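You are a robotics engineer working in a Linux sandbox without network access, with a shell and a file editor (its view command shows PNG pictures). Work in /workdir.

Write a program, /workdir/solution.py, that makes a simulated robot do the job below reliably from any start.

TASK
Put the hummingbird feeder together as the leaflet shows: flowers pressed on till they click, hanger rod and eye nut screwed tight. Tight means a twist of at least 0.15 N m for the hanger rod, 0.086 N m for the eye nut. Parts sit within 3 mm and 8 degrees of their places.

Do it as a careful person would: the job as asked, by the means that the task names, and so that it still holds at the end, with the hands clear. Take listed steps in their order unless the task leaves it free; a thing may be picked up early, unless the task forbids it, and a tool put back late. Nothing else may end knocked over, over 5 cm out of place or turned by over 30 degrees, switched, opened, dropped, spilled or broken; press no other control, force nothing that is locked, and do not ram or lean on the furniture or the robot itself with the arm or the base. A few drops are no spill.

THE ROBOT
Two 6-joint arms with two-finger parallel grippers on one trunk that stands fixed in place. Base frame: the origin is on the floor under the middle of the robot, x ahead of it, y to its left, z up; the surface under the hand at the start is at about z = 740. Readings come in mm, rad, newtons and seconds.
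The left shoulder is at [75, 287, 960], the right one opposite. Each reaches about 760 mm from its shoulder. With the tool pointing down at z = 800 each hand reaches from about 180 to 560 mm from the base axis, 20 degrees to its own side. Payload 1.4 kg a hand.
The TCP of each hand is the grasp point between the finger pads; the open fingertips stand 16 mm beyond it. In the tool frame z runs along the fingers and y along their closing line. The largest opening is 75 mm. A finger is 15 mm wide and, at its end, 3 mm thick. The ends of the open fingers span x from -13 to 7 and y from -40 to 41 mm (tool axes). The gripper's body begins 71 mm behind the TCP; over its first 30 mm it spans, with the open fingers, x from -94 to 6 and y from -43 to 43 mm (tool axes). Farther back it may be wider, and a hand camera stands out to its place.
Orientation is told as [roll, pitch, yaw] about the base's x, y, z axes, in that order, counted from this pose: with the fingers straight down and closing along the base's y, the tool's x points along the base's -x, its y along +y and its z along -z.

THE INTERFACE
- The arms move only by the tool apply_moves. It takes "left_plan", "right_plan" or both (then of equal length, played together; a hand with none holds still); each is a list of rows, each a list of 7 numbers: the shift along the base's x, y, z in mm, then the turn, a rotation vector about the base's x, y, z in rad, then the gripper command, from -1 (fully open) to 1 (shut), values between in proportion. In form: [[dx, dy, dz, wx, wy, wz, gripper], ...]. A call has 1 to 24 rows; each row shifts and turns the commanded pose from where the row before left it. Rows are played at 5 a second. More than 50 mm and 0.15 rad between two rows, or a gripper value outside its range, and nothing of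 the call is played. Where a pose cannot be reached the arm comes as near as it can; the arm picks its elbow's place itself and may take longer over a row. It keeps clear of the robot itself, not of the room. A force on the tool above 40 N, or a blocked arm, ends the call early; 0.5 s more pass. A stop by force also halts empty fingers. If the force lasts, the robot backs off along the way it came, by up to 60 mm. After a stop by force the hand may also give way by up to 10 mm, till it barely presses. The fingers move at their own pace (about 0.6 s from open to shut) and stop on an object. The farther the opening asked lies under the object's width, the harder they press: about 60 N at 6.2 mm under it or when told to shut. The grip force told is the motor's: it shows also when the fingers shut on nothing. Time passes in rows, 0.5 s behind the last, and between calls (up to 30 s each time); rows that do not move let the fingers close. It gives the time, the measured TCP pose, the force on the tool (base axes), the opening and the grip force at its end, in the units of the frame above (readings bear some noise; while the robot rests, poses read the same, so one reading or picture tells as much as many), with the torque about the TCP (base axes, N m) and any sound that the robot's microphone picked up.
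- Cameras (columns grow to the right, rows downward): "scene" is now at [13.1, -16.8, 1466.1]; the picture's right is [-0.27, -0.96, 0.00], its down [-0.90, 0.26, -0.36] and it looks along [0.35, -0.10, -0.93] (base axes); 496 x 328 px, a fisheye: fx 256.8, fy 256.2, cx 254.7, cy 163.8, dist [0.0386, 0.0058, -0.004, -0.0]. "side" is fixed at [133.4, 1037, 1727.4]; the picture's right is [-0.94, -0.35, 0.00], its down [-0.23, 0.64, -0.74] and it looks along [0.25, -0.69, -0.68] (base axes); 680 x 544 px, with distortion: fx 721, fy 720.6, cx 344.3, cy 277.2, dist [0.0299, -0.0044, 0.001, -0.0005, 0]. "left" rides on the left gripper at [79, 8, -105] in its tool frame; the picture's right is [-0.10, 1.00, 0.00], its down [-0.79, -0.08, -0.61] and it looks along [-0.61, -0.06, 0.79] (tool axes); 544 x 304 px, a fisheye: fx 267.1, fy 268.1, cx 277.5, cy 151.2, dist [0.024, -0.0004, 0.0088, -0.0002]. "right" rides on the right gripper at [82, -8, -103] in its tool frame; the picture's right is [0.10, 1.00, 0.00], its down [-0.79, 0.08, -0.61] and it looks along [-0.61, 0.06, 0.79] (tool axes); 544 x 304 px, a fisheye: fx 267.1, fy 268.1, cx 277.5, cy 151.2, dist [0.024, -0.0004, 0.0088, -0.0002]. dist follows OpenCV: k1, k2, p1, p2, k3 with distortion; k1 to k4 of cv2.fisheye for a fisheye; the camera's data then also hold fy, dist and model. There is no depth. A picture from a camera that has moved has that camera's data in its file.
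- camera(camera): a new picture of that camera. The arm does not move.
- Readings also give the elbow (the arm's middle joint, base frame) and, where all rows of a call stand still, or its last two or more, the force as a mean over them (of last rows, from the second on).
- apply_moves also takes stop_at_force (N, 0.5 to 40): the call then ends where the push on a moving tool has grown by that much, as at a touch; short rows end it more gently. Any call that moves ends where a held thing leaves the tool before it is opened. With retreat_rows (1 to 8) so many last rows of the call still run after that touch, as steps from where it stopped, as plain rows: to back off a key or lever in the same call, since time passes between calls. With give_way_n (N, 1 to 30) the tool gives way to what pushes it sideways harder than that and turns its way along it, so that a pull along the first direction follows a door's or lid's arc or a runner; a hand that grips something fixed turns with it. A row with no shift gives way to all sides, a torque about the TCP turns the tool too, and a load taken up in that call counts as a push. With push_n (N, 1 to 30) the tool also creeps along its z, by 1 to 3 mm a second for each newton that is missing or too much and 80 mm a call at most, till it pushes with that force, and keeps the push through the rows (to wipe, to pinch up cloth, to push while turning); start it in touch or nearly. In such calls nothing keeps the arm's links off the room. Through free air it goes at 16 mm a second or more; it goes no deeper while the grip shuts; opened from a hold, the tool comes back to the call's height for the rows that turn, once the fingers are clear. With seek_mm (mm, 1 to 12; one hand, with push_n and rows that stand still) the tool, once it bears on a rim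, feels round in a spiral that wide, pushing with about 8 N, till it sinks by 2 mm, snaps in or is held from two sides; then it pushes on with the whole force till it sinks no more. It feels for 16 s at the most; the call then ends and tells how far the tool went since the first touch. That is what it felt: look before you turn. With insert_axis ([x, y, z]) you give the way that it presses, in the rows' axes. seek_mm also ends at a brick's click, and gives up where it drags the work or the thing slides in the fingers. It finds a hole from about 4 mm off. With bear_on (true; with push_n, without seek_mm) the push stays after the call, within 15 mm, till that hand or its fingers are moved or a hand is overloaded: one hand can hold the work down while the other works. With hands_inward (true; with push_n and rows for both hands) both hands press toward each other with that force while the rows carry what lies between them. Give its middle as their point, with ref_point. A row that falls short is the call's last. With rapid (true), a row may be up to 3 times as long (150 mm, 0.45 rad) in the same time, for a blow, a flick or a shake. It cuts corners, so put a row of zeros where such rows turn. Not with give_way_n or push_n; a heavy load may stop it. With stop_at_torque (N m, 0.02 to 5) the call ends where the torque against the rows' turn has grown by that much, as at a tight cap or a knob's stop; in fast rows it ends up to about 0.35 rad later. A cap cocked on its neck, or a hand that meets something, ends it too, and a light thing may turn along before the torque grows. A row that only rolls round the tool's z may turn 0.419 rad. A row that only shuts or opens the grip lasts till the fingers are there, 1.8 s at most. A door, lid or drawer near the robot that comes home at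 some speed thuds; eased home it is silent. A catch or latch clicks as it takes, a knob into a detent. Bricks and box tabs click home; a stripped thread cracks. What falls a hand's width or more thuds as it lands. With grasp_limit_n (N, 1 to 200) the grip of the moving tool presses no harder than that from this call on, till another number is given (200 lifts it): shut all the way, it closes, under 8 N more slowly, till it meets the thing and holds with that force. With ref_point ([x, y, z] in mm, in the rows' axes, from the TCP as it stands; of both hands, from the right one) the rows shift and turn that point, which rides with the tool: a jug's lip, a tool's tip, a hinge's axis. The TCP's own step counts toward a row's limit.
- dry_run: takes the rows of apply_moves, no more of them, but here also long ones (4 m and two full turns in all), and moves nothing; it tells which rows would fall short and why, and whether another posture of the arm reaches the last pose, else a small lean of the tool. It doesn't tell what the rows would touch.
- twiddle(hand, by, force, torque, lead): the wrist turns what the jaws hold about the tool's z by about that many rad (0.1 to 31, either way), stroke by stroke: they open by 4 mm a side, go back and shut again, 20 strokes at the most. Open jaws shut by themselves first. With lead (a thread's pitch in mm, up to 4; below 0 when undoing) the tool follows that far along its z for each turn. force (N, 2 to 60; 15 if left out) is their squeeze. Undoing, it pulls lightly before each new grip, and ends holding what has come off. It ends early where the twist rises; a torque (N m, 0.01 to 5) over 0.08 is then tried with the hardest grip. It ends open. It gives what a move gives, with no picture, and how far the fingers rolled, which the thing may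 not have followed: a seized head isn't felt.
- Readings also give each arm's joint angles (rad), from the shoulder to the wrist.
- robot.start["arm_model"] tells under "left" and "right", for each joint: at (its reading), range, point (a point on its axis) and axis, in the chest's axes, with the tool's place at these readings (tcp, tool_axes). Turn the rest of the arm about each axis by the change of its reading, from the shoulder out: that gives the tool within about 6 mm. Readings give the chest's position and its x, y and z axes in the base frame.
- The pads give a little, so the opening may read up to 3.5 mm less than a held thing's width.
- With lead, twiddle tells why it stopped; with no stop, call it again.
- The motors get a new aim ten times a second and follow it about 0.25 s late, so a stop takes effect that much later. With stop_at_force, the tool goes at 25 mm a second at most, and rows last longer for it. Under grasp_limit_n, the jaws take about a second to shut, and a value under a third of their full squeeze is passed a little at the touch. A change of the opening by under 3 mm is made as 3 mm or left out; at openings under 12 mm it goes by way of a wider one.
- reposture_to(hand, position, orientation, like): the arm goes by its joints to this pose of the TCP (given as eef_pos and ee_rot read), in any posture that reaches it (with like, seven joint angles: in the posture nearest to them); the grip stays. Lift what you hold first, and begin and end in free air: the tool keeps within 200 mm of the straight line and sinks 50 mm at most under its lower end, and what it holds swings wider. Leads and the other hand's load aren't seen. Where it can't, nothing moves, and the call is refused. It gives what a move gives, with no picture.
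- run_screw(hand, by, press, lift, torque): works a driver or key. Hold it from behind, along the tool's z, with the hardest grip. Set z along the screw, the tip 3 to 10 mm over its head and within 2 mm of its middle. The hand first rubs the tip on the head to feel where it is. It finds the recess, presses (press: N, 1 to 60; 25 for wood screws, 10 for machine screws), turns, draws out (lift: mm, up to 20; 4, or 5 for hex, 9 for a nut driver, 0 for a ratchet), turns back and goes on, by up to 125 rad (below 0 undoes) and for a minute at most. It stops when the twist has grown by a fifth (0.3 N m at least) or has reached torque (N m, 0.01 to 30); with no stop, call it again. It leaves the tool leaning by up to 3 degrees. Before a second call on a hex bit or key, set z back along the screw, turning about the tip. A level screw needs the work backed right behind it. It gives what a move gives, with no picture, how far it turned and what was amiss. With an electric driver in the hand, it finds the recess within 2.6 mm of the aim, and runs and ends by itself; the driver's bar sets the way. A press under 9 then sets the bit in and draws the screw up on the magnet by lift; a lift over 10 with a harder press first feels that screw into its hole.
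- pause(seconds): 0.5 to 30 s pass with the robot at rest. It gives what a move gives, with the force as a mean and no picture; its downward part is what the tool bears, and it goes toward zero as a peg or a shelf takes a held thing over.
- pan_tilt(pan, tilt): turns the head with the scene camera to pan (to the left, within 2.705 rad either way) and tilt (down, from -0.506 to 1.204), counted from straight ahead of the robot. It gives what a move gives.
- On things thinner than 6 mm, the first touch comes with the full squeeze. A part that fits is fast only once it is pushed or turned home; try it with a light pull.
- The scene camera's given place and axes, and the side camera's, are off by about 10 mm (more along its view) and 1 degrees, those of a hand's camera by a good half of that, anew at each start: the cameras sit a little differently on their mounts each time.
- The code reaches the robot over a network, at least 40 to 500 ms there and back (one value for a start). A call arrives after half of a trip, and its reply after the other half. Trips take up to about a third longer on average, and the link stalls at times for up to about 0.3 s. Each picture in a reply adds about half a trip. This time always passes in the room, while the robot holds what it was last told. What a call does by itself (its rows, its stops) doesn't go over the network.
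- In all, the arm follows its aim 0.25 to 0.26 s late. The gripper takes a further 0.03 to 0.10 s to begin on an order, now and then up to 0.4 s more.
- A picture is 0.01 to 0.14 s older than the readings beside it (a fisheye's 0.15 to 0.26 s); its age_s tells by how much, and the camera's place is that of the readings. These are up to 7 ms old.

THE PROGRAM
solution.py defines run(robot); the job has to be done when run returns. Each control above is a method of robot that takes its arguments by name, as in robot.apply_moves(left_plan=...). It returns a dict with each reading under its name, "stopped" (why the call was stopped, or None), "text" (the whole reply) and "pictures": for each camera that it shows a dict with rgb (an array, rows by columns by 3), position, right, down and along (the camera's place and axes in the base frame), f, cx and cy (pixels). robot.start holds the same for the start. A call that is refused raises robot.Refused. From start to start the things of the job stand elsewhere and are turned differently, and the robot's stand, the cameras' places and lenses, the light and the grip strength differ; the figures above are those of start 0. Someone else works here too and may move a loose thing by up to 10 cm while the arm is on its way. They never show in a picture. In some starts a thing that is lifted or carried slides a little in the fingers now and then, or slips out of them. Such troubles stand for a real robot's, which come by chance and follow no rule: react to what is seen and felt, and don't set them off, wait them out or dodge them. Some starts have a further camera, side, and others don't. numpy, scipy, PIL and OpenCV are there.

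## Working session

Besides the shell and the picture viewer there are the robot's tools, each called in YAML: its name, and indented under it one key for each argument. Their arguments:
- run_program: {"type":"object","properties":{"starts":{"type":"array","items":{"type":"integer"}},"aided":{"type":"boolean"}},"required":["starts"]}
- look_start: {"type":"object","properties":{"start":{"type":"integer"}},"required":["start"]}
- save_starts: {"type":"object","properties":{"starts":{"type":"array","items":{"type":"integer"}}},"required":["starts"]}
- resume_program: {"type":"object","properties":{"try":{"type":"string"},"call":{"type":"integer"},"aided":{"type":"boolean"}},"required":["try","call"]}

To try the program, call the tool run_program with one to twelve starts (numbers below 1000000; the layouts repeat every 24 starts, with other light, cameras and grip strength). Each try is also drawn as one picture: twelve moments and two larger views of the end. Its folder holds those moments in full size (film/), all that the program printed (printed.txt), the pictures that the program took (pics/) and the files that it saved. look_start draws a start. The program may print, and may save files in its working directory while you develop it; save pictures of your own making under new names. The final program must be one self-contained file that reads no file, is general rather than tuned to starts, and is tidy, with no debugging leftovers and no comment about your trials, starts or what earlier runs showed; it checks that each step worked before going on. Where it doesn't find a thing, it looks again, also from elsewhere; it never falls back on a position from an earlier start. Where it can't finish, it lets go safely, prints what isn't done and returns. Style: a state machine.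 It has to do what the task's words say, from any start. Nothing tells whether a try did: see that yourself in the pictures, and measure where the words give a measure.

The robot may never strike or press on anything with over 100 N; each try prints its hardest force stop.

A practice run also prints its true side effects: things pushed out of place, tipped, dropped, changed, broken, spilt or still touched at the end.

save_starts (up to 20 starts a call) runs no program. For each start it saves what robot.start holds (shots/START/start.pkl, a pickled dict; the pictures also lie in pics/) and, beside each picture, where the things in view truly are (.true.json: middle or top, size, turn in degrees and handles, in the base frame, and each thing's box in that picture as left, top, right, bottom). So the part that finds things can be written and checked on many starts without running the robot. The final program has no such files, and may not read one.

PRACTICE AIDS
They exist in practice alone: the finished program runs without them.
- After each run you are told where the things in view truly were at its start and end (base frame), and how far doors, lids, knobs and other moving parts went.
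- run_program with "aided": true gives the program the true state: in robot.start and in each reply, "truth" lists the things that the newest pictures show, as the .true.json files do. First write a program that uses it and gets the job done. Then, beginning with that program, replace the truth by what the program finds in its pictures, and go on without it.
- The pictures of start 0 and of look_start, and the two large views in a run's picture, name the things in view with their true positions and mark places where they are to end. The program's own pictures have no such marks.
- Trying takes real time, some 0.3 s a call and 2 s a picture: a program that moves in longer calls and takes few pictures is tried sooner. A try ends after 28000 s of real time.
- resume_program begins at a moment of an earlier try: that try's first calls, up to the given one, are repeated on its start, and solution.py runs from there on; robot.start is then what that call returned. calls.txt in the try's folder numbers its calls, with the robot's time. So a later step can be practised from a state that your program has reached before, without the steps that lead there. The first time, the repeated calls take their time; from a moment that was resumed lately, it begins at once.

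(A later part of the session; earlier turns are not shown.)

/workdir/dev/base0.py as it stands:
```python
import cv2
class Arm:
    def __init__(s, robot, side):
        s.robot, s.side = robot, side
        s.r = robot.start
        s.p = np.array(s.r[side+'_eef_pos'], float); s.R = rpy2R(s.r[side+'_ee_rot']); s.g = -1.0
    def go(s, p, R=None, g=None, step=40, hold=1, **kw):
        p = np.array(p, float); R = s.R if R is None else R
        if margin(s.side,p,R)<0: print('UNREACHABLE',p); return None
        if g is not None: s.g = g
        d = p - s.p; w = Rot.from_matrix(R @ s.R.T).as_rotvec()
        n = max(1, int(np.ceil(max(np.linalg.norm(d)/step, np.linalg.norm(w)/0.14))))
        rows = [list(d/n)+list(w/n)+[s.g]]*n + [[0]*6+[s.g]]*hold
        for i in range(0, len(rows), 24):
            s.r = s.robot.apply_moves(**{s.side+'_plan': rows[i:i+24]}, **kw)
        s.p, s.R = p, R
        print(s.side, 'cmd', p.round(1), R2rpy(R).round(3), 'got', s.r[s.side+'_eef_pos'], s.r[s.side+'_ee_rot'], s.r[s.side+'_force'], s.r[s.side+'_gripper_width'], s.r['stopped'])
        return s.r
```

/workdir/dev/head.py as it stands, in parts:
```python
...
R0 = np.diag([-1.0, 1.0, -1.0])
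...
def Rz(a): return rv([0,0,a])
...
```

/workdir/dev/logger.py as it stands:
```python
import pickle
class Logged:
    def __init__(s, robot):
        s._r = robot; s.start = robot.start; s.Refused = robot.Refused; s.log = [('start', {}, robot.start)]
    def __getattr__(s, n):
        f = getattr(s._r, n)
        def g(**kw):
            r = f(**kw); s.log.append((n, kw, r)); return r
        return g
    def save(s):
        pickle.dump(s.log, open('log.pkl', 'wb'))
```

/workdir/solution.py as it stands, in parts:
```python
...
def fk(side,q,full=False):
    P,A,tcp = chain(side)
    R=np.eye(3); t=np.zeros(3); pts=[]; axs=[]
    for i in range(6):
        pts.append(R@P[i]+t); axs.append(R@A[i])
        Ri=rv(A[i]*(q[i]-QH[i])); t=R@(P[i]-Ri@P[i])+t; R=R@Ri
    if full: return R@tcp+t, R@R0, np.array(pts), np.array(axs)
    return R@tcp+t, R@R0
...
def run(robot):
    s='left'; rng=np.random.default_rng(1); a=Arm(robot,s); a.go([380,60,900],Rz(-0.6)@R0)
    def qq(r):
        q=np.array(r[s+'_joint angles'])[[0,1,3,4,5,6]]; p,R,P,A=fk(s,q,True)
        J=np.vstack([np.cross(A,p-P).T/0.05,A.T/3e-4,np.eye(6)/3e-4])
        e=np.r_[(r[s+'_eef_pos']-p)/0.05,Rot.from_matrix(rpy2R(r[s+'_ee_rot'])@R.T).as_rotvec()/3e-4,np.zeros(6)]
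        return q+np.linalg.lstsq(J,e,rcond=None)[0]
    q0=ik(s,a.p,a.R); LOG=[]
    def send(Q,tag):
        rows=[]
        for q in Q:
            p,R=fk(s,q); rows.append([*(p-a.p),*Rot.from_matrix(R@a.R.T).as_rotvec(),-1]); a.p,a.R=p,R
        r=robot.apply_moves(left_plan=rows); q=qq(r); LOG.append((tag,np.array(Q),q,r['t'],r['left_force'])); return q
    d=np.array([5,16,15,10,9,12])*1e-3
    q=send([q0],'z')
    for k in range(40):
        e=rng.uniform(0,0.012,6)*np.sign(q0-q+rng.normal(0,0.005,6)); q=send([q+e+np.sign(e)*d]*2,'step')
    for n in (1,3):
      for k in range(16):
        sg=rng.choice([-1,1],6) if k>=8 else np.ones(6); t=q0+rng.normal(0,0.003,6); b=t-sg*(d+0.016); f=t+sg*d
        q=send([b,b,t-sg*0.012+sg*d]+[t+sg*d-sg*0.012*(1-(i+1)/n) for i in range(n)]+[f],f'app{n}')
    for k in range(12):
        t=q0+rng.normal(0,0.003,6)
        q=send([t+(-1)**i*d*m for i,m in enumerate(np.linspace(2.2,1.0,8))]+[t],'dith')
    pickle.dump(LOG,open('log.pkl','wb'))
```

```bash
cd /workdir/dev; cat vis0.py vis1.py shapes_par.py
```

```text
import numpy as np, cv2
from kin import *
def unit(v): 
    v=np.asarray(v,float); return v/np.maximum(np.linalg.norm(v,axis=-1,keepdims=True),1e-12)
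def pose(R=np.eye(3), t=(0,0,0)):
    T=np.eye(4); T[:3,:3]=R; T[:3,3]=t; return T
def inv(T): return pose(T[:3,:3].T, -T[:3,:3].T@T[:3,3])
def act(T,X): return np.asarray(X,float)@T[:3,:3].T+T[:3,3]
def twist(x): return pose(rv(x[3:6]), x[:3])
class Lens:
    def __init__(s,pic):
        s.f=np.array([pic['f'],pic.get('fy',pic['f'])]); s.c=np.array([pic['cx'],pic['cy']]); s.k=np.array(pic['dist'])[:4]
        s.th=np.linspace(0,1.5,3001); s.rd=s.bend(s.th)
    def bend(s,t): 
        u=t*t; return t*(1+u*(s.k[0]+u*(s.k[1]+u*(s.k[2]+u*s.k[3]))))
    def project(s,X):
        r=np.maximum(np.hypot(X[...,0],X[...,1]),1e-9)
        return X[...,:2]*(s.bend(np.minimum(np.arctan2(r,X[...,2]),1.6))/r)[...,None]*s.f+s.c
    def ray(s,uv):
        m=(np.asarray(uv,float)-s.c)/s.f; r=np.maximum(np.linalg.norm(m,axis=-1),1e-9); t=np.interp(r,s.rd,s.th)
        return np.concatenate([m*(np.sin(t)/r)[...,None],np.cos(t)[...,None]],-1)
def campose(p): return pose(np.array([p['right'],p['down'],p['along']]).T,p['position'])
def toolpose(r,s): return pose(rpy2R(r[s+'_ee_rot']),r[s+'_eef_pos'])
from vis0 import *
TABLE,RED,GREEN,YELLOW,BRASS,WHITE,WOOD,BLACK=range(8)
# mean and spread of log(R/G), log(G/B), log G relative to the table's colour
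COLOURS={TABLE:([0.0,0.0,-0.05],[0.12,0.07,0.35]), RED:([1.5,0.0,-1.1],[0.4,0.17,0.5]), GREEN:([-0.1,0.33,-0.65],[0.2,0.11,0.45]),
 YELLOW:([0.62,1.15,0.0],[0.15,0.35,0.4]), BRASS:([0.68,1.0,-0.5],[0.22,0.35,0.55]), WHITE:([0.45,0.0,0.2],[0.11,0.08,0.3]),
 WOOD:([0.75,0.35,-0.25],[0.12,0.1,0.35]), BLACK:([0.38,0.0,-1.15],[0.16,0.12,0.4])}
def table_colour(rgb):
    L=np.log(rgb[::4,::4].reshape(-1,3)+8.0); a=L[:,1]-L[:,0]; b=L[:,1]-L[:,2]
    m=(a>0.14)&(abs(b)<0.28)&(L[:,1]>4.2)&(L[:,1]<5.5)
    return np.median(L[m],0) if m.sum()>200 else np.log([103,158,156.])
class View:
    def __init__(s,pic):
        s.lens=Lens(pic); s.rgb=pic['rgb'].astype(np.float32); s.h,s.w=s.rgb.shape[:2]
        L=np.log(cv2.GaussianBlur(s.rgb,(0,0),0.6)+8)-table_colour(s.rgb)
        s.F=np.stack([L[...,0]-L[...,1],L[...,1]-L[...,2],L[...,1]],-1).astype(np.float32)
        ll=np.stack([-0.5*(((s.F-np.float32(m))/np.float32(d))**2).sum(-1)-np.log(np.prod(d)) for m,d in COLOURS.values()],0)
        e=np.exp(0.6*(ll-ll.max(0))); s.P=(e/e.sum(0)).astype(np.float32)
        s.P[YELLOW]=s.P[BRASS]=s.P[YELLOW]+s.P[BRASS]
        s.blind=np.zeros((s.h,s.w),np.uint8)
def sample(img,uv):
    sh=uv.shape[:-1]; m=uv.reshape(sh[0],-1,2).astype(np.float32)
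    return cv2.remap(img,m,None,cv2.INTER_LINEAR,borderMode=cv2.BORDER_REPLICATE).reshape(sh+img.shape[2:])
class Lathe:
    def __init__(s,prof,mat,T=np.eye(4),plain=-1):
        s.plain=plain
        s.p=np.array(prof,float); s.mat=mat; s.T=T; s.d=np.diff(s.p,axis=0); s.len=np.linalg.norm(s.d,axis=1)
        s.n=np.c_[s.d[:,1],-s.d[:,0]]/s.len[:,None]; s.k=(s.n*s.p[:-1]).sum(1)
        s.face=np.cumsum(np.r_[0,(s.n[1:]*s.n[:-1]).sum(1)<0.83])
        s.mid=np.array([0,0,(s.p[:,1].min()+s.p[:,1].max())/2]); s.rad=np.hypot(s.p[:,0],s.p[:,1]-s.mid[2]).max()+0.1
    def cast(s,o,d):
        out=np.full(len(d),np.inf); seg=np.zeros(len(d),int); v=s.mid-o; m=v@v-(d@v)**2<s.rad**2
        if not m.any(): return out,seg
        d=d[m]; a=(d[:,0]**2+d[:,1]**2)[:,None]; b=(d[:,:2]@o[:2])[:,None]; c=o[:2]@o[:2]; dz=d[:,2:]
        nr,nz=s.n.T; k=s.k-nz*o[2]; A=nr**2*a-(nz*dz)**2; B=nr**2*b+k*nz*dz; C=nr**2*c-k*k
        q=np.sqrt(np.maximum(B*B-A*C,0)); A=np.where(abs(A)<1e-12,1e-12,A); best=np.inf
        for t in ((-B-q)/A,(-B+q)/A):
            r=np.sqrt(np.maximum(a*t*t+2*b*t+c,0))-s.p[:-1,0]; z=o[2]+dz*t-s.p[:-1,1]; u=r*s.d[:,0]+z*s.d[:,1]
            ok=(t>0)&(abs(r*nr+z*nz)<1e-3)&(u>=0)&(u<=s.len**2)
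            best=np.minimum(best,np.where(ok,t,np.inf))
        out[m]=best.min(1); seg[m]=s.face[best.argmin(1)]; return out,seg
    def edges(s,c,step):
        """points, tangents, outward normals, ids (segment, fraction, angle)"""
        rho,ph=np.hypot(c[0],c[1]),np.arctan2(c[1],c[0]); rows=[np.zeros((0,6))]; n=len(s.n); closed=np.allclose(s.p[0],s.p[-1])
        face=lambda i,a: s.n[i,0]*rho*np.cos(a-ph)+s.n[i,1]*c[2]-s.k[i]
        for i in range(0 if closed else 1,n):
            if s.p[i,0]<0.3: continue
            m=max(8,int(6.283*s.p[i,0]/step)); a=np.arange(m)*(6.283/m)
            f0,f1=face(i-1,a)>0,face(i,a)>0
            a=a[(f0^f1)|(f0&f1&(s.n[i-1]@s.n[i]<0.83))]
            rows.append(np.c_[np.full((len(a),5),[i,0,0,*unit(s.n[i-1]+s.n[i])]),a])
        for i in range(n):
            den=s.n[i,0]*rho; num=s.k[i]-s.n[i,1]*c[2]
            if abs(num)<abs(den):
                m=int(s.len[i]/step+0.5); u=(np.arange(m)+0.5)/max(m,1)
                for sg in (-1,1): rows.append(np.c_[np.full(m,i),u,np.full((m,4),[1,*s.n[i],ph+sg*np.arccos(num/den)])])
        E=np.vstack(rows); i=E[:,0].astype(int); cs,sn=np.cos(E[:,5]),np.sin(E[:,5])
        lift=lambda v: np.c_[v[:,0]*cs,v[:,0]*sn,v[:,1]]
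        X=lift(s.p[i]+s.d[i]*E[:,1:2]); t=np.where(E[:,2:3]>0,lift(s.d[i]/s.len[i,None]),np.c_[-sn,cs,0*cs])
        return X,t,lift(E[:,3:5]),E[:,[0,1,5]]
def cast(bodies,d):
    t=np.full(len(d),np.inf); mat=np.full(len(d),-1); face=np.full(len(d),-1); k=0
    for shape,T in bodies:
        for L in shape:
            M=inv(T@L.T); u,seg=L.cast(M[:3,3],d@M[:3,:3].T); m=u<t; t[m]=u[m]; mat[m]=L.mat; face[m]=np.where(L.plain==seg[m],9999,seg[m]+k); k+=20
    return t,mat,face
def outline(view,bodies,which,px=2.5):
    """visible edge samples of bodies[which]: dict of arrays"""
    S=[]
    for b in which:
        shape,T=bodies[b]
        for j,L in enumerate(shape):
            M=T@L.T; c=inv(M)[:3,3]; X,t,n,ids=L.edges(c,px*np.linalg.norm(c-L.mid)/view.lens.f[0])
            S.append(np.c_[act(L.T,X),act(M,X),t@M[:3,:3].T,n@M[:3,:3].T,np.full((len(X),2),[b,j]),ids])
    S=np.vstack(S); uv=view.lens.project(S[:,3:6])
    m=(uv[:,0]>3)&(uv[:,0]<view.w-4)&(uv[:,1]>3)&(uv[:,1]<view.h-4); S,uv=S[m],uv[m]
    m=view.blind[uv[:,1].round().astype(int),uv[:,0].round().astype(int)]==0; S,uv=S[m],uv[m]
    Y=S[:,3:6]+0.05*S[:,9:12]; m=cast(bodies,unit(Y))[0]>np.linalg.norm(Y,axis=1)-0.3; S,uv=S[m],uv[m]
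    t=unit(view.lens.project(S[:,3:6]+0.1*S[:,6:9])-uv); n=np.c_[-t[:,1],t[:,0]]
    dep,mat,face=(x.reshape(4,-1) for x in cast(bodies,view.lens.ray(np.vstack([uv+k*n for k in (-2.2,-0.25,0.25,2.2)])))); a,b=mat[1],mat[2]
    clean=(face[0]==face[1])&(face[2]==face[3]); m=np.where(a==b,clean&(face[1]!=face[2]),(mat[0]==a)&(mat[3]==b))
    flip=a<0; n[flip]*=-1; a,b=np.where(flip,b,a),np.where(flip,a,b); m&=a>=0
    return dict(X=S[m,:3],body=S[m,12].astype(int),ids=S[m,13:],uv=uv[m],n=n[m],a=a[m],b=b[m],trust=np.where(clean,1,0.3)[m])
def measure(view,E,reach,creases=True):
    """offset along the normal of the picture's edge for each sample, and a weight"""
    uv,n=E['uv'],E['n']; K=int(2*reach)+6; s=np.arange(-K,K+1)*0.5; N=len(uv)
    if N==0: return np.zeros(0),np.zeros(0)
    pts=uv[:,None]+n[:,None]*s[None,:,None]; t=np.c_[n[:,1],-n[:,0]][:,None]
    C=(sample(view.rgb,pts)+sample(view.rgb,pts+0.8*t)+sample(view.rgb,pts-0.8*t))/3
    G=np.zeros_like(C); G[:,2:-2]=(C[:,4:]-C[:,:-4]+C[:,3:-1]-C[:,1:-3])/3; g=np.linalg.norm(G,axis=2)
    same=(E['a']==E['b'])|((E['a']>=YELLOW)&(E['a']<=BRASS)&(E['b']>=YELLOW)&(E['b']<=BRASS))
    Pa=np.zeros(g.shape,np.float32)
    for m in np.unique(E['a']): Pa[E['a']==m]=sample(view.P[m],pts[E['a']==m])
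    D=np.zeros_like(g); D[:,3:-3]=np.where(same[:,None],np.minimum(Pa[:,:-6],Pa[:,6:]),Pa[:,:-6]-Pa[:,6:])
    peak=np.zeros(g.shape,bool); peak[:,1:-1]=(g[:,1:-1]>=g[:,:-2])&(g[:,1:-1]>g[:,2:]); peak[:,abs(s)>reach]=False
    q=np.where(peak,np.clip(D,0,1)*g/(g+8)*(g>2.5),0); j=(q/(1+(s/reach)**2)).argmax(1); i=np.arange(N); j=np.clip(j,1,2*K-1)
    y0,y1,y2=g[i,j-1],g[i,j],g[i,j+1]; off=s[j]+0.25*np.clip((y0-y2)/np.minimum(y0-2*y1+y2,-1e-6),-1,1)
    w=q[i,j]*np.where(same,0.6 if creases else 0,1)*E.get('trust',1); w[q[i,j]<0.12]=0
    return off,w
def draw(view,Es,scale=3,crop=None):
    im=cv2.resize((255*(view.rgb[:,:,::-1]/255)**0.8).astype(np.uint8),None,fx=scale,fy=scale,interpolation=cv2.INTER_CUBIC)
    for E in Es:
        for k,p in enumerate(E['uv']):
            c=(255,0,255) if 'w' not in E or E['w'][k]>0 else (255,128,0)
            cv2.circle(im,tuple(int(x) for x in np.round(((p+0.5)*scale-0.5)*16)),12,c,-1,cv2.LINE_AA,4)
    if crop is not None: im=im[max(0,int(crop[1]*scale)):int(crop[3]*scale),max(0,int(crop[0]*scale)):int(crop[2]*scale)]
    return im
def nominal_mount(s):
    g=1 if s=='left' else -1; z=unit([-0.609,-0.0594*g,0.791]); y=unit(np.cross(z,[-0.097*g,0.995,0]))
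    return pose(np.array([np.cross(y,z),y,z]).T,[79,7.6*g,-104.5])
FINGER=np.array([[-61.23,3.03,-46.73],[-15.27,-0.04,3.57],[-3.85,0.1,16.57],[6.31,0.18,16.7],[7.34,2.45,15.97],[7.55,7.19,-11.59],[8.4,19.29,-42.97]])
def hide_fingers(view,mount,width):
    V=np.vstack([FINGER,[[9,26,-52],[12,33,-72],[-90,33,-72],[-90,3,-72]]]); V=np.vstack([np.linspace(a,b,6) for a,b in zip(V,np.roll(V,-1,0))])
    polys=[(V+[0,width/2,0])*[1,g,1] for g in(-1,1)]
    polys.append(np.vstack([np.linspace([10,-75,-62],[10,75,-62],12),np.linspace([10,75,-110],[10,-75,-110],12)]))
    for P in polys: cv2.fillPoly(view.blind,[view.lens.project(act(inv(mount),P)).round().astype(np.int32)],1)
    view.blind=cv2.dilate(view.blind,np.ones((7,7),np.uint8))
from vis1 import *
PAR={'dish': {'foot': 46.68, 'zb': 19.5, 'rb': 63, 'zf0': 20.0, 'zf1': 23.8, 'rw': 64.49, 'zr': 35.92, 'ri': 61.18, 'zi': 20.37, 'ri2': 44.43, 'zfl': 4.06, 'rp0': 8.61, 'rp1': 6.68, 'zp': 36.26, 'rs': 3.98, 'RO': 73}, 'ring': {'ri': 66.83, 'ro': 71.17, 'h': 8.86, 'Ri': 88.63, 'Z0': 11.55, 'ch': 2.14, 'sz0': 3.46, 'sz1': 14.57, 'sr': 2.79, 'ph': 0.0, 'RO': 96, 'ZT': 20}, 'cover': {'t': 3.05, 'zh': 6.1, 'rh': 11.89, 'hole': 4.24, 'R': 43.99, 'rpad': 8.82, 'zpad': 8.05, 'rpeg': 3.35, 'zpeg': 14.83, 'ph': -0.32, 'RO': 66}, 'guard': {'t': 3.19, 'rm': 44.99, 'zm': 14.25, 'zh': 19.01, 'rh': 11.98, 'hole': 3.0, 'RO': 70}, 'moat': {'r0': 20.66, 'ri': 19.63, 'rh': 8.06, 'zh': 23, 'hole': 3.36, 'zfl': 3.92, 'RO': 22.6, 'ZT': 22}, 'flower': {'rb': 8, 'zb': 11, 'rf': 11.3, 'R': 8, 'rp': 5.5, 'zp': 17, 'hole': 2.05, 'ph': 0.0, 'ZT': 18.7}, 'rod': {'zb': 19.09, 'zc': 24.39, 'r1': 3.99, 'z1': 49.23, 'z2': 51.51, 'rc': 9.94, 'r2': 2.95}, 'nut': {'h': 15.21, 'R': 14, 'r': 2.88, 'hole': 4.16, 'ZC': 32}, 'block': {}}
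def along(a,b):
    z=unit(np.subtract(b,a)); x=unit(np.cross([0,1.,0.001],z)); return pose(np.array([x,np.cross(z,x),z]).T,a)
def build(name,P):
    class p: pass
    p.__dict__; [setattr(p,k,v) for k,v in P.items()]
    if name=='dish': return [Lathe([(0,0),(p.foot,0),(p.rb,p.zb),(p.RO,p.zf0),(p.RO,p.zf1),(p.rw,p.zf1),(p.rw,p.zr),(p.ri,p.zr),(p.ri,p.zi),(p.ri2,p.zfl),(p.rp0,p.zfl),(p.rp1,p.zp),(0,p.zp)],RED),
        Lathe([(0,p.zp),(p.rs,p.zp),(p.rs,72),(p.rs-1,73),(0,73)],BRASS)]
    if name=='ring':
        c=p.ch
        o=[Lathe([(p.ri,0),(p.ro,0),(p.ro,p.h),(p.ri,p.h),(p.ri,0)],GREEN),
           Lathe([(p.Ri+c,p.Z0),(p.RO-c,p.Z0),(p.RO,p.Z0+c),(p.RO,p.ZT-c),(p.RO-c,p.ZT),(p.Ri+c,p.ZT),(p.Ri,p.ZT-c),(p.Ri,p.Z0+c),(p.Ri+c,p.Z0)],GREEN)]
        a,b=[71,0,p.sz0],[91,0,p.sz1]; n=np.linalg.norm(np.subtract(a,b))
        return o+[Lathe([(p.sr,0),(p.sr,n)],GREEN,pose(Rz(k*np.pi/4+p.ph))@along(a,b)) for k in range(8)]
    if name=='cover':
        return [Lathe([(0,0),(p.RO,0),(p.RO,p.t),(p.rh,p.zh),(p.rh,24),(p.hole,24),(p.hole,1)],RED)]+[
          Lathe([(p.rpad,2),(p.rpad,p.zpad),(p.rpeg,p.zpad),(p.rpeg,p.zpeg-1),(p.rpeg-0.8,p.zpeg),(0,p.zpeg)],RED,pose(t=Rz(k*2*np.pi/5+p.ph)@[p.R,0,0])) for k in range(5)]
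    if name=='guard': return [Lathe([(0,15),(68,0),(p.RO,0),(p.RO,p.t),(p.rm,p.zm),(p.rh,p.zh),(p.rh,34),(p.hole,34),(p.hole,18)],WHITE)]
    if name=='moat': return [Lathe([(0,0),(p.r0,0),(p.RO,p.ZT),(p.ri,p.ZT),(p.r0-2,p.zfl),(p.rh,p.zfl),(p.rh,p.zh),(p.hole,p.zh),(p.hole,1)],GREEN)]
    if name=='flower': return [Lathe([(0,0),(p.rb,0),(p.rb,p.zb),(p.rf,p.zp),(3.5,p.zp+.1),(3.5,p.ZT+.1),(p.hole,p.ZT+.1),(p.hole,10)],YELLOW,plain=5)]+[
          Lathe([(0,p.zp),(p.rp,p.zp),(p.rp,p.ZT),(0,p.ZT)],YELLOW,pose(t=Rz(k*2*np.pi/5+p.ph)@[p.R,0,0]),2) for k in range(5)]
    if name=='rod': return [Lathe([(0,0),(13,0),(13,p.zb),(p.r1,p.zc),(p.r1,p.z1),(p.rc,p.z1),(p.rc,p.z2),(p.r2,p.z2),(p.r2,104.2),(p.r2-.8,105),(0,105)],BRASS)]
    if name=='nut':
        a=np.arange(13)*np.pi/6
        return [Lathe([(p.hole,3),(p.hole,0),(10,0),(10,p.h),(0,p.h)],BRASS),Lathe(np.c_[p.R+p.r*np.cos(a),p.r*np.sin(a)],BRASS,pose(Rx(np.pi/2),[0,0,p.ZC]))]
NAME={'nectar dish':'dish','perch ring':'ring','feeder cover':'cover','rain guard':'guard','ant moat':'moat','feeding flower':'flower','hanger rod':'rod','eye nut':'nut'}
```

View /workdir/start0/pics/000_scene.png

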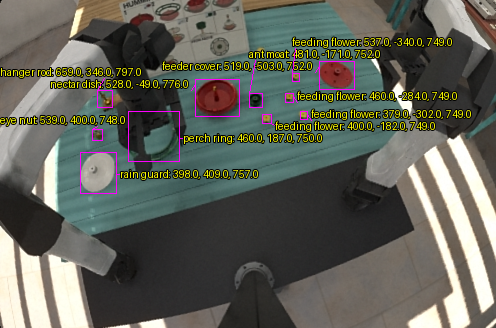

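View /workdir/start0/pics/000_side.png

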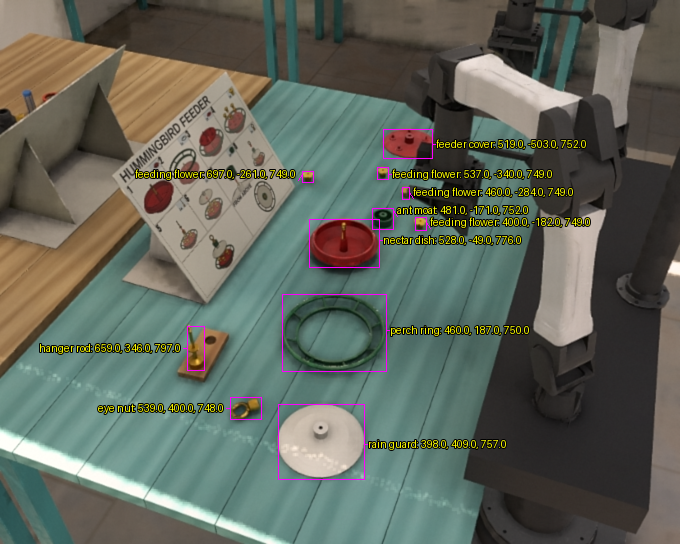

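```bash
cd /workdir/dev; cat camfit.py fingerfit.py armerr2.py; cat ../shots/0/pics/*scene.true.json | head -c 2500; ls ../runs/005_start0/pics | head -80
```

```text
import pickle,sys,json,glob
from shapes_par import *
np.set_printoptions(precision=2,suppress=True,linewidth=150)
_,XS,KEYS=pickle.load(open('/tmp/finger.pkl','rb'))
def mount_of(st,s):
    x=XS[KEYS.index((st,s))]; N=nominal_mount(s); return pose(rv(x[3:])@N[:3,:3],N[:3,3]+x[:3])
def truth(st):
    th={}
    for f in glob.glob(f'/workdir/shots/{st}/pics/*.true.json'):
        for t in json.load(open(f))['things']:
            if t['name'] in NAME: th[(t['name'],tuple(t['centre']))]=t
    out=[]
    for k,t in sorted(th.items()):
        n=NAME[t['name']]; R=Rz(np.radians(t['yaw']))
        if n=='nut':
            R=Rz(np.radians(t['yaw']))@Rx(np.radians(103)); out.append((n,pose(R,t['centre']-R@[0,0,25])))
        else: out.append((n,pose(R,[*t['centre'][:2],t['foot_top_z'][0]])))
    return out
def load_json_pic(f):
    p=json.load(open(f[:-3]+'json')); p['rgb']=cv2.imread(f)[:,:,::-1].copy(); return p
def coarse(v,C,world,shapes):
    B=[(shapes[n],inv(C)@T) for n,T in world]; E=outline(v,B,range(len(B)),5); m=(E['b']<0)
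    if m.sum()<20: return C
    X=np.einsum('nij,nj->ni',np.array([B[b][1] for b in E['body']]),np.c_[E['X'],np.ones(len(m))])[m,:3]; n=E['n'][m]; a=E['a'][m]
    P=np.stack([cv2.GaussianBlur(v.P[k]*(v.blind==0),(0,0),1.5) for k in range(8)])
    def look(uv): return P[a,np.clip(uv[...,1].round().astype(int),0,v.h-1),np.clip(uv[...,0].round().astype(int),0,v.w-1)]
    g=np.arange(-0.14,0.141,0.01); W=np.array([(x,y,z) for x in g for y in g for z in g[2:-2:2]])
    uv=v.lens.project(np.einsum('kij,nj->kni',Rot.from_rotvec(W).as_matrix(),X)); sc=(look(uv-3*n)-look(uv+3*n)).mean(1)
    return C@pose(rv(-W[sc.argmax()]))
def refine(v,C,world,shapes,reaches=(8,6,4,3,2)):
    for reach in reaches:
        B=[(shapes[n],inv(C)@T) for n,T in world]; E=outline(v,B,range(len(B))); o,w=measure(v,E,reach,reach<3); E['w']=w
        if (w>0).sum()<20: return C,E,9
        X=np.einsum('nij,nj->ni',np.array([b[1] for b in B])[E['body']],np.c_[E['X'],np.ones(len(w))])[:,:3]
        J=np.array([((v.lens.project(act(twist(np.eye(6)[k]*1e-4),X))-E['uv'])*E['n']).sum(1)/1e-4 for k in range(6)]).T
        x=np.zeros(6)
        for _ in range(4):
            W=w/(1+((J@x-o)/(0.25*reach))**2); x=np.linalg.solve((J.T*W)@J+np.diag([.01]*3+[1000]*3),J.T@(W*o))
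        C=C@inv(twist(x))
    return C,E,np.median(abs(o-J@x)[w>0])
if __name__=='__main__':
    shapes={n:build(n,PAR[n]) for n in NAME.values()}; world=truth(0); ims=[]; out=[]
    for f in sorted(glob.glob('/workdir/runs/005_start0/pics/*.png'))[4:]:
        s=f[:-4].split('_')[-1]; p=load_json_pic(f); v=View(p); M=mount_of(0,s); hide_fingers(v,M,75)
        C0=campose(p)@inv(nominal_mount(s))@M; C=coarse(v,C0,world,shapes); C,E,r=refine(v,C,world,shapes)
        D=C@inv(M)@inv(C0@inv(M)); print(f[-12:],(C@inv(M))[:3,3]-(C0@inv(M))[:3,3],np.degrees(Rot.from_matrix(D[:3,:3]).as_rotvec()),round(r,2))
        ims.append(draw(v,[E],2,(150,0,410,150))[::-1,::-1]); out.append((f,s,C))
    pickle.dump(out,open('/tmp/close.pkl','wb'))
    cv2.imwrite('/tmp/m.png',np.vstack([np.hstack(ims[i:i+3]) for i in range(0,15,3)]))
import pickle,sys
from vis1 import *
from scipy.optimize import least_squares
np.set_printoptions(precision=2,suppress=True,linewidth=150)
NOM={s:pose(np.array([unit([-0.097*g,0.995,0]),np.cross(unit([-0.609,-0.0594*g,0.791]),unit([-0.097*g,0.995,0])),unit([-0.609,-0.0594*g,0.791])]).T,[79,7.6*g,-104.5]) for s,g in (('left',1),('right',-1))}
for s in NOM:
    U,_,Vt=np.linalg.svd(NOM[s][:3,:3]); NOM[s][:3,:3]=U@Vt
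data=[]
for st in (0,3,6,21):
    L=pickle.load(open(f'/workdir/runs/007_start{st}/log.pkl','rb'))
    for s in NOM:
        pics=[(L[i-1][2][s+'_gripper_width'],r['pictures'][s]) for i,(n,k,r) in enumerate(L) if n=='camera' and k['camera']==s][:4]
        data.append((st,s,[(w,View(p)) for w,p in pics]))
for st in range(24):
    if st in (0,3,6,21): continue
    d=pickle.load(open(f'/workdir/shots/{st}/start.pkl','rb'))
    for s in NOM: data.append((st,s,[(d[s+'_gripper_width'],View(d['pictures'][s]))]))
V=np.array([[-60,0,-48],[-9,0,5],[-2,0,14.],[3,1,16],[4,3,15],[6,9,-12],[10,22,-42]])
def pts(V,w,ids):
    i=ids[:,0].astype(int); X=V[i]+(V[i+1]-V[i])*ids[:,1:2]; t=V[i+1]-V[i]
    X=X+[0,w/2,0]; X[:,1]*=ids[:,2]; t=t.copy(); t[:,1]*=ids[:,2]; return X,t
CNT=[24,5,3,2,12,14]
IDS=np.array([[i,(k+.5)/c,sg] for sg in(-1,1) for i,c in enumerate(CNT) for k in range(c)])
def ed(V,T,w,v):
    ids=IDS if w>10 else IDS[IDS[:,0]>=3]
    X,t=pts(V,w,ids); M=inv(T); uv=v.lens.project(act(M,X)); t=unit(v.lens.project(act(M,X+0.01*t))-uv)
    n=np.c_[t[:,1],-t[:,0]]*ids[:,2:]
    return dict(ids=ids,uv=uv,n=n,a=np.full(len(uv),BLACK),b=np.full(len(uv),-1))
def mount(s,x): return pose(rv(x[3:])@NOM[s][:3,:3],NOM[s][:3,3]+x[:3])
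xs=np.zeros((len(data),6))
for k,(st,s,ps) in enumerate(data):
    w,v=ps[0]; best=[]
    for a in np.arange(-15,16,1.5):
      for b in np.arange(-15,16,1.5):
        for c in (-8,-4,0,4,8):
            x=np.r_[NOM[s][:3,:3]@[a,b,c],0,0,0]; E=ed(V,mount(s,x),w,v)
            best.append(((sample(v.P[BLACK],(E['uv']-3*E['n'])[:,None])-sample(v.P[BLACK],(E['uv']+3*E['n'])[:,None])).mean(),tuple(x)))
    xs[k]=max(best)[1]
from scipy.sparse import lil_matrix
V0=V.copy()
for it,reach in enumerate((8,6,4,3,2,2)):
    M=[]
    for k,(st,s,ps) in enumerate(data):
        for w,v in ps:
            E=ed(V,mount(s,xs[k]),w,v); o,wt=measure(v,E,reach); m=wt>0
            M.append((k,w,v.lens,E['ids'][m],(E['uv']+E['n']*o[:,None])[m],E['n'][m],np.sqrt(wt[m])))
    def res(z):
        Vz=z[:V.size].reshape(-1,3); x=z[V.size:].reshape(-1,6); out=[]
        Ts=[inv(mount(d[1],x[k])) for k,d in enumerate(data)]
        for k,w,lens,ids,uv,n,wt in M: out.append(((lens.project(act(Ts[k],pts(Vz,w,ids)[0]))-uv)*n).sum(1)*wt)
        return np.concatenate(out+[(x/[10,10,10,.025,.025,.025]).ravel()*2,((Vz-V0)/4).ravel()])
    z=np.r_[V.ravel(),xs.ravel()]; r=res(z); S=lil_matrix((len(r),len(z)),dtype=int); S[:,:V.size]=1; o=0
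    for m in M: S[o:o+len(m[3]),V.size+6*m[0]:V.size+6*m[0]+6]=1; o+=len(m[3])
    for j in range(xs.size): S[o+j,V.size+j]=1
    from scipy.optimize._numdiff import approx_derivative
    for g in range(3):
        r=res(z); J=approx_derivative(res,z,sparsity=S).tocsr(); W=np.ones(len(r)); W[:o]=1/(1+(r[:o]/(0.25*reach))**2)
        H=(J.T.multiply(W)@J).toarray(); z=z-np.linalg.solve(H,J.T@(W*r))
    V=z[:V.size].reshape(-1,3); xs=z[V.size:].reshape(-1,6); print(reach,np.median(abs(res(z)[:o])),o)
print(V); print(np.c_[xs[:8,:3],np.degrees(xs[:8,3:])]); print(xs.mean(0),xs[:,:3].std(0),np.degrees(xs[:,3:].std(0)))
pickle.dump((V,xs,[(d[0],d[1]) for d in data]),open('/tmp/finger.pkl','wb'))
ims=[draw(data[k][2][j][1],[ed(V,mount(data[k][1],xs[k]),*data[k][2][j])],2,(110,90,490,290)) for k,j in ((0,0),(0,2),(3,0),(3,3))]
cv2.imwrite('/tmp/m.png',np.vstack([np.hstack(ims[:2]),np.hstack(ims[2:])]))
from camfit import *
F,W,PAR=pickle.load(open('bundle.pkl','rb'))
def qq(r,s): return np.array(r[s+'_joint angles'])[[0,1,3,4,5,6]]
def grav(s,q):
    p,R,P,A=fk(s,q,True); m=[(1,(P[1]+P[2])/2,1.3),(2,(P[2]+P[3])/2,1.0),(3,P[4],0.45),(4,P[5],0.4),(5,p-R@[40,0,90],0.8),(5,p+R@[70,0,-105],0.1)]
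    return np.array([sum(np.cross(c-P[j],[0,0,-9.81e-3*w])@A[j] for k,c,w in m if k>=j) for j in range(6)])
from scipy.optimize import least_squares
GR=dict(off=(0,6,.05),flex=(6,12,.005),dir=(12,18,.003),gs=(18,24,.004),bt=(24,27,5),br=(27,30,.02),mt=(30,33,0.7),mr=(33,36,.005),gain=(36,42,.01),tt=(42,45,8),ln=(45,48,3))
def model(s,q,g,d,x,M):
    qt=q+x[:6]+x[6:12]*(g-[0,8,5.5,0,0,0])+x[12:18]*d+x[18:24]*np.tanh(g/0.05)*[0,0,0,1,1,1]+x[36:42]*(q-[0,.5,1.4,1.2,1.57,0]); p,R,P,A=fk(s,qt,True); b=pose(t=[60,300 if s=='left' else -300,919])
    p=p+x[45]*unit(P[2]-P[1])+x[46]*unit(P[3]-P[2])+x[47]*unit(P[4]-P[3])
    return b@twist(x[24:30])@inv(b)@pose(R,p+R@x[42:45])@M@twist(x[30:36])
D=[]
for st in (0,3,6,21):
  for s in ('left','right'):
    fs=[f for f in F if f['st']==st and f['s']==s and not f['close'] and f['n']>250]; M=mount_of(st,s)
    Q=[qq(f['r'],s) for f in fs]; G=[grav(s,q) for q in Q]; Dr=[np.sign(qq(f['r'],s)-qq(f['prev'],s)) for f in fs]
    Z=pose(t=[0,0,250])
    def res(x): 
        return np.ravel([np.r_[E[:3,3],Rot.from_matrix(E[:3,:3]).as_rotvec()*150] for E in [inv(model(s,q,g,d,x,M)@Z)@f['C']@Z for f,q,g,d in zip(fs,Q,G,Dr)]])
    x=np.zeros(48); x[:6]=least_squares(lambda y:res(np.r_[y,np.zeros(42)]),np.zeros(6)).x
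    r=res(x); J=np.array([(res(x+np.eye(48)[k]*1e-5)-r)/1e-5 for k in range(48)]).T; D.append((st,s,J,J@x-r))
def run(gs,show=False,sig=0.6):
    sd=np.full(48,1e-9)
    for g in gs: sd[GR[g][0]:GR[g][1]]=GR[g][2]
    tot=0; rr=[]
    for st,s,J,y in D:
        K=(J*sd**2)@J.T+sig**2*np.eye(len(y)); a=np.linalg.solve(K,y); tot+=y@a+np.linalg.slogdet(K)[1]; x=sd**2*(J.T@a); rr.append((y-J@x).reshape(-1,6))
        if show: print(st,s,' '.join(f"{g}{(x[GR[g][0]:GR[g][1]]*(1 if GR[g][2]>0.5 else 1000)).round(1)}" for g in gs))
    return tot,np.vstack(rr).std(0)
gs=['off']
while len(gs)<9:
    sc=sorted((run(gs+[g])[0],g) for g in GR if g not in gs); print([(int(a),g) for a,g in sc]); gs.append(sc[0][1]); print(gs,run(gs))
run(gs[:6],True)
{"time_s": 0.0, "things": [{"name": "nectar dish", "centre": [528.0, -49.0, 776.0], "size": [146.0, 146.0, 73.0], "yaw": -84.0, "tilt": 0, "foot_top_z": [740.0, 813.0], "box": [195, 79, 239, 116]}, {"name": "perch ring", "centre": [460.0, 187.0, 750.0], "size": [192.0, 192.0, 20.0], "yaw": -101.0, "tilt": 0, "foot_top_z": [740.0, 760.0], "box": [128, 111, 179, 161]}, {"name": "feeder cover", "centre": [519.0, -503.0, 752.0], "size": [132.0, 132.0, 24.0], "yaw": 17.0, "tilt": 0, "foot_top_z": [740.0, 764.0], "box": [319, 61, 354, 89]}, {"name": "rain guard", "centre": [398.0, 409.0, 757.0], "size": [140.0, 140.0, 34.0], "yaw": 158.0, "tilt": 0, "foot_top_z": [740.0, 774.0], "box": [80, 152, 116, 193]}, {"name": "ant moat", "centre": [481.0, -171.0, 752.0], "size": [46.0, 46.0, 23.0], "yaw": 84.0, "tilt": 0, "foot_top_z": [740.0, 763.0], "box": [249, 93, 262, 107]}, {"name": "feeding flower", "centre": [400.0, -182.0, 749.0], "size": [27.0, 27.0, 19.0], "yaw": 77.0, "tilt": 0, "foot_top_z": [740.0, 759.0], "box": [262, 114, 271, 123]}, {"name":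 "feeding flower", "centre": [460.0, -284.0, 749.0], "size": [27.0, 27.0, 19.0], "yaw": 69.0, "tilt": 0, "foot_top_z": [740.0, 759.0], "box": [285, 93, 293, 102]}, {"name": "feeding flower", "centre": [537.0, -340.0, 749.0], "size": [27.0, 27.0, 19.0], "yaw": -39.0, "tilt": 0, "foot_top_z": [740.0, 759.0], "box": [292, 73, 299, 81]}, {"name": "feeding flower", "centre": [379.0, -302.0, 749.0], "size": [27.0, 27.0, 19.0], "yaw": 66.0, "tilt": 0, "foot_top_z": [740.0, 759.0], "box": [300, 111, 307, 119]}, {"name": "feeding flower", "centre": [697.0, -261.0, 749.0], "size": [27.0, 27.0, 19.0], "yaw": 22.0, "tilt": 0, "foot_top_z": [740.0, 759.0]}, {"name": "hanger rod", "centre": [659.0, 346.0, 797.0], "size": [26.0, 26.0, 105.0], "yaw": -86.0, "tilt": 0, "foot_top_z": [745.0, 850.0], "box": [97, 90, 112, 107]}, {"name": "eye nut", "centre": [539.0, 400.0, 748.0], "size": [35.0, 20.0, 50.0], "yaw": 129.0, "tilt": 103, "foot_top_z": [732.0, 763.0], "box": [92, 129, 102, 140]}]}000_left.json
000_left.png
000_right.json
000_right.png
000_scene.json
000_scene.png
000_side.json
000_side.png
003_left.json
003_left.png
007_left.json
007_left.png
012_left.json
012_left.png
015_left.json
015_left.png
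020_left.json
020_left.png
023_left.json
023_left.png
028_left.json
028_left.png
032_left.json
032_left.png
038_right.json
038_right.png
042_right.json
042_right.png
047_right.json
047_right.png
050_right.json
050_right.png
055_right.json
055_right.png
058_right.json
058_right.png
063_right.json
063_right.png
```

```bash
cd /workdir; python - <<'E'
s=open('solution.py').read()
s=s.replace("""            p,R=fk(s,q); rows.append([*(p-a.p),*Rot.from_matrix(R@a.R.T).as_rotvec(),-1]); a.p,a.R=p,R
""","""            p,R=fk(s,q); w=Rot.from_matrix(R@a.R.T).as_rotvec(); m=int(max(np.linalg.norm(w)/0.149,np.linalg.norm(p-a.p)/49))+1
            rows+=[[*((p-a.p)/m),*(w/m),-1]]*m; a.p,a.R=p,R
""")
s=s.replace("np.linspace(2.2,1.0,8))]+[t],'dith')","np.linspace(2.0,1.0,8))]+[t],'dith'); pickle.dump(LOG,open('log.pkl','wb'))")
open('solution.py','w').write(s)
E
```

```text
(no output)
```

run_program:
  starts: [0,21]

```text
start 0: the program ran to its end; ended at 132 s after 86 calls; force stops 0; side effects: none; picture: runs/009_start0/film.png
truly, at the start (base frame, mm): nectar dish middle [528.0, -49.0, 776.0], turned -84.0 degrees; perch ring middle [460.0, 187.0, 750.0], turned -101.0 degrees; feeder cover middle [519.0, -503.0, 752.0], turned 17.0 degrees; rain guard middle [398.0, 409.0, 757.0], turned 158.0 degrees; ant moat middle [481.0, -171.0, 752.0], turned 84.0 degrees; feeding flower middle [400.0, -182.0, 749.0], turned 77.0 degrees; feeding flower middle [460.0, -284.0, 749.0], turned 69.0 degrees; feeding flower middle [537.0, -340.0, 749.0], turned -39.0 degrees; feeding flower middle [379.0, -302.0, 749.0], turned 66.0 degrees; feeding flower middle [697.0, -261.0, 749.0], turned 22.0 degrees; hanger rod middle [659.0, 346.0, 797.0],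 turned -86.0 degrees; eye nut middle [539.0, 400.0, 748.0], turned 129.0 degrees
truly, at the end (base frame, mm): nectar dish middle [528.0, -49.0, 776.0], turned -84.0 degrees; perch ring middle [460.0, 187.0, 750.0], turned -101.0 degrees; feeder cover middle [519.0, -503.0, 752.0], turned 17.0 degrees; rain guard middle [398.0, 409.0, 757.0], turned 158.0 degrees; ant moat middle [481.0, -171.0, 752.0], turned 84.0 degrees; feeding flower middle [400.0, -182.0, 749.0], turned 77.0 degrees; feeding flower middle [460.0, -284.0, 749.0], turned 69.0 degrees; feeding flower middle [537.0, -340.0, 749.0], turned -39.0 degrees; feeding flower middle [379.0, -302.0, 749.0], turned 66.0 degrees; feeding flower middle [697.0, -261.0, 749.0], turned 22.0 degrees; hanger rod middle [659.0, 346.0, 797.0], turned -86.0 degrees; eye nut middle [539.0, 400.0, 748.0], turned 129.0 degrees; drilled block middle [661.0, 316.0, 746.0], turned -86.0 degrees; feeder leaflet middle [813.0, -13.0, 873.0], turned -91.0 degrees
left cmd [380.  60. 900.] [ 0.   0.  -0.6] got [374.8, 58.3, 901.4] [-0.01, 0.007, -0.586] [-3.4, 2.1, -0.9] 75.0 None

start 21: the program ran to its end; ended at 134 s after 86 calls; force stops 0; side effects: none; picture: runs/009_start21/film.png
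truly, at the start (base frame, mm): nectar dish middle [470.0, 110.0, 776.0], turned -94.0 degrees; perch ring middle [388.0, 344.0, 750.0], turned -93.0 degrees; feeder cover middle [246.0, 12.0, 752.0], turned -3.0 degrees; rain guard middle [470.0, 558.0, 757.0], turned 116.0 degrees; ant moat middle [402.0, -395.0, 752.0], turned 26.0 degrees; feeding flower middle [762.0, -144.0, 749.0], turned -28.0 degrees; feeding flower middle [352.0, -6.0, 749.0], turned 51.0 degrees; feeding flower middle [603.0, -199.0, 749.0], turned -27.0 degrees; feeding flower middle [528.0, -249.0, 749.0], turned -161.0 degrees; feeding flower middle [498.0, -144.0, 749.0], turned -64.0 degrees; hanger rod middle [638.0, 499.0, 797.0], turned -54.0 degrees; eye nut middle [647.0, 324.0, 748.0], turned -134.0 degrees
truly, at the end (base frame, mm): nectar dish middle [470.0, 110.0, 776.0], turned -94.0 degrees; perch ring middle [388.0, 344.0, 750.0], turned -93.0 degrees; feeder cover middle [246.0, 12.0, 752.0], turned -3.0 degrees; rain guard middle [470.0, 558.0, 757.0], turned 116.0 degrees; ant moat middle [402.0, -395.0, 752.0], turned 26.0 degrees; feeding flower middle [762.0, -144.0, 749.0], turned -28.0 degrees; feeding flower middle [352.0, -6.0, 749.0], turned 51.0 degrees; feeding flower middle [603.0, -199.0, 749.0], turned -27.0 degrees; feeding flower middle [528.0, -249.0, 749.0], turned -161.0 degrees; feeding flower middle [498.0, -144.0, 749.0], turned -64.0 degrees; hanger rod middle [638.0, 499.0, 797.0], turned -54.0 degrees; eye nut middle [647.0, 324.0, 748.0], turned -134.0 degrees
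left cmd [380.  60. 900.] [ 0.   0.  -0.6] got [378.4, 60.9, 903.3] [0.002, -0.011, -0.583] [-4.1, 3.5, -1.6] 75.1 None
```

```bash
cd /workdir/dev; cat > slip.py <<'E'
import pickle,numpy as np
from kin import *
np.set_printoptions(precision=1,suppress=True,linewidth=170)
for st in (0,21):
    L=pickle.load(open(f'../runs/009_start{st}/log.pkl','rb'))
    print('start',st)
    # steps: lag after move vs. whether moved
    prev=L[0][2]; rows=[]
    for tag,Q,q,t,f in L[1:]:
        if tag=='step': rows.append(np.c_[(Q[-1]-prev)*1e3,(q-prev)*1e3])
        prev=q
    rows=np.array(rows)
    for j in range(6):
        a=rows[:,j]; a=a[np.argsort(a[:,0])]
        print('J',j+1,' '.join(f'{x:.0f}:{y:.1f}' for x,y in a[::2]))
    d=np.array([5,16,15,10,9,12])
    for tg in ('app1','app3'):
        A=np.array([(Q[-1]-q)*1e3 for tag,Q,q,t,f in L if tag==tg]); S=np.array([np.sign(Q[-1]-Q[0]) for tag,Q,q,t,f in L if tag==tg])
        print(tg,'pos mean',np.array([A[S[:,j]>0,j].mean() for j in range(6)]),'sd',np.array([A[S[:,j]>0,j].std() for j in range(6)]),'neg',np.array([A[S[:,j]<0,j].mean() for j in range(6)]))
    A=np.array([(Q[-1]-q)*1e3 for tag,Q,q,t,f in L if tag=='dith']); print('dith',A.mean(0),A.std(0))
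E
python slip.py
```

```text
start 0
J 1 -17:-10.2 -16:-10.2 -15:-7.1 -12:-5.2 -12:-5.4 -11:-6.6 -9:0.5 -8:-4.8 -8:-4.1 -7:-0.2 -6:-3.7 -5:-2.8 6:3.5 6:2.8 7:0.3 8:3.1 12:6.2 14:11.6 15:11.2 17:14.6
J 2 -28:0.1 -27:0.6 -26:-1.3 -26:-0.7 -26:-0.1 -25:1.1 -25:0.0 -24:-0.0 -23:-1.5 -23:-1.1 -22:-0.1 -22:0.3 -21:-1.1 -21:-0.2 -20:0.3 -19:0.7 -18:-1.7 -17:0.9 -17:0.6 25:2.8
J 3 -27:-19.5 -25:-9.8 -23:-11.6 -22:-4.2 -21:-5.8 -18:-12.4 -18:-7.5 -16:-2.2 -15:-6.4 16:9.6 17:-0.2 19:4.7 19:5.1 20:9.6 20:10.1 21:1.1 23:8.5 23:7.9 24:5.9 27:6.1
J 4 -22:-4.9 -21:-3.1 -19:-7.8 -19:-10.9 -18:-3.6 -18:-3.0 -16:-3.1 -15:-4.2 -14:-1.2 -13:-0.3 -12:-1.4 -11:-6.5 -11:-1.6 -11:-2.8 12:2.3 12:10.2 13:12.2 13:16.1 18:10.1 21:14.1
J 5 -21:-7.1 -20:-5.2 -20:-7.0 -17:-2.5 -17:-2.7 -15:-1.5 -14:-2.2 -14:-1.1 -14:-3.1 -12:-3.0 10:3.8 11:3.0 11:-0.3 11:6.2 12:3.1 12:4.1 14:4.7 16:5.3 17:2.4 19:9.3
J 6 -24:-11.7 -23:-11.9 -22:-9.3 -21:-6.0 -18:-6.2 -17:-5.5 -17:-8.7 -16:-10.2 -15:-1.3 -14:-2.0 -12:-1.7 14:3.7 15:1.5 16:5.6 17:5.5 17:9.2 18:2.1 21:6.8 22:8.6 23:7.4
app1 pos mean [ 5.2 16.3 12.4  4.9 11.3 11.8] sd [2.6 4.3 7.8 4.1 2.2 1.7] neg [ -8.3 -28.2  -2.8 -15.3 -16.2 -14. ]
app3 pos mean [ 4.2 15.5 11.   6.4 10.5 10.6] sd [1.9 4.6 6.5 3.4 2.3 1.8] neg [ -6.3 -28.6 -14.  -13.6 -16.2  -9.4]
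dith [-0.2 -3.   3.3 -6.5 -1.6  1.9] [1.9 2.  5.2 1.8 2.1 1.6]
start 21
J 1 -17:-10.2 -16:-9.3 -16:-8.6 -13:-7.9 -12:-5.7 -11:-3.2 -8:-5.0 -7:-5.5 -6:-5.0 5:-0.1 6:3.1 6:-0.0 7:0.8 7:4.2 8:-0.6 10:3.1 12:6.1 13:5.4 15:9.8 16:13.1
J 2 -28:-0.6 -27:0.0 -26:-3.3 -26:-3.1 -24:-2.7 -23:-0.4 -22:-0.5 -21:-0.6 -20:0.1 -18:0.2 -17:0.8 16:-0.2 19:2.0 20:3.2 21:2.3 23:5.6 25:7.1 25:3.4 25:10.6 26:4.8
J 3 -27:-2.5 -25:-14.3 -24:-13.9 -23:-6.0 -23:-7.5 -22:-0.4 -21:-2.3 -21:1.8 -20:2.3 -19:-0.3 -19:-2.6 -18:0.2 -17:-2.7 -16:-0.1 -15:-4.2 15:0.7 17:0.5 20:3.1 24:12.0 27:10.2
J 4 -21:-8.5 -19:-7.1 -18:-11.8 -18:-5.7 -15:-3.2 -14:-0.5 -13:-5.3 -13:0.1 -11:-3.7 -11:-3.2 10:0.8 11:8.2 12:0.9 12:0.1 13:0.2 16:4.8 18:4.4 19:11.4 21:12.4 22:9.0
J 5 -21:-11.4 -20:-10.9 -17:-5.8 -15:-6.5 -14:-4.1 -14:-6.1 -14:-3.7 -12:-5.0 -12:-3.5 -11:-1.9 10:0.4 11:3.0 11:4.8 12:3.9 14:3.8 16:1.6 16:2.9 17:8.9 19:5.7 20:10.6
J 6 -24:-11.0 -23:-10.8 -22:-7.6 -21:-6.8 -18:-6.8 -17:-8.8 -16:-4.9 -15:-1.1 -15:-1.4 -12:-2.4 14:2.0 15:3.5 16:3.4 17:5.3 17:7.0 17:5.4 18:3.9 22:4.8 22:11.8 23:12.3
app1 pos mean [ 4.7 20.   6.2 10.9 10.1 10. ] sd [2.1 2.7 5.4 3.7 1.  2.2] neg [ -7.9 -19.8 -12.7 -10.6  -9.3 -12.3]
app3 pos mean [ 5.4 22.6  3.2 11.4 10.2  9. ] sd [1.4 2.  5.7 3.  1.6 1.9] neg [ -8.2 -18.4 -23.  -11.  -11.4 -13.3]
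dith [ 0.5  1.2 -4.  -2.   0.5  1.1] [2.  2.5 6.  3.4 1.4 2.2]
```

```bash
cd /workdir
cat dev/head.py dev/base0.py dev/logger.py > solution.py; cat >> solution.py <<'E'
def run(robot):
    robot=Logged(robot)
    try: go(robot)
    finally: robot.save()
def go(robot):
    s='left'; a=Arm(robot,s); R=Rz(-0.7)@R0
    def rows(R_,**kw):
        r=robot.apply_moves(left_plan=R_,**kw); return r
    a.go([300,50,900],R,g=1); a.go([300,50,775],R)
    print(robot.dry_run(left_plan=[[0,0,-1,0,0,0,1]])['text'][:400])
    for k in range(16):
        r=rows([[0,0,-4,0,0,0,1],[0]*6+[1],[0]*6+[1]])
        if r['stopped'] or r['left_force'][2]>28: break
    n=k+1
    rows([[0,0,4*n/4,0,0,0,1]]*4+[[0]*6+[1]])
    r=rows([[0,0,-5,0,0,0,1]]*12,stop_at_force=5); print(r['text'][:600])
    for k in range(3): rows([[0]*6+[1]]*2)
    for k in range(6): rows([[0,0,4,0,0,0,1],[0]*6+[1]])
    rows([[0,0,-5,0,0,0,1]]*12,stop_at_force=3)
    r=rows([[0]*6+[1]]*12,push_n=20); print(r['text'][:600])
    for k in range(3): rows([[0]*6+[1]]*2)
    for k in range(8): rows([[0,0,6,0,0,0,1],[0]*6+[1]])
E
```

```text
(no output)
```

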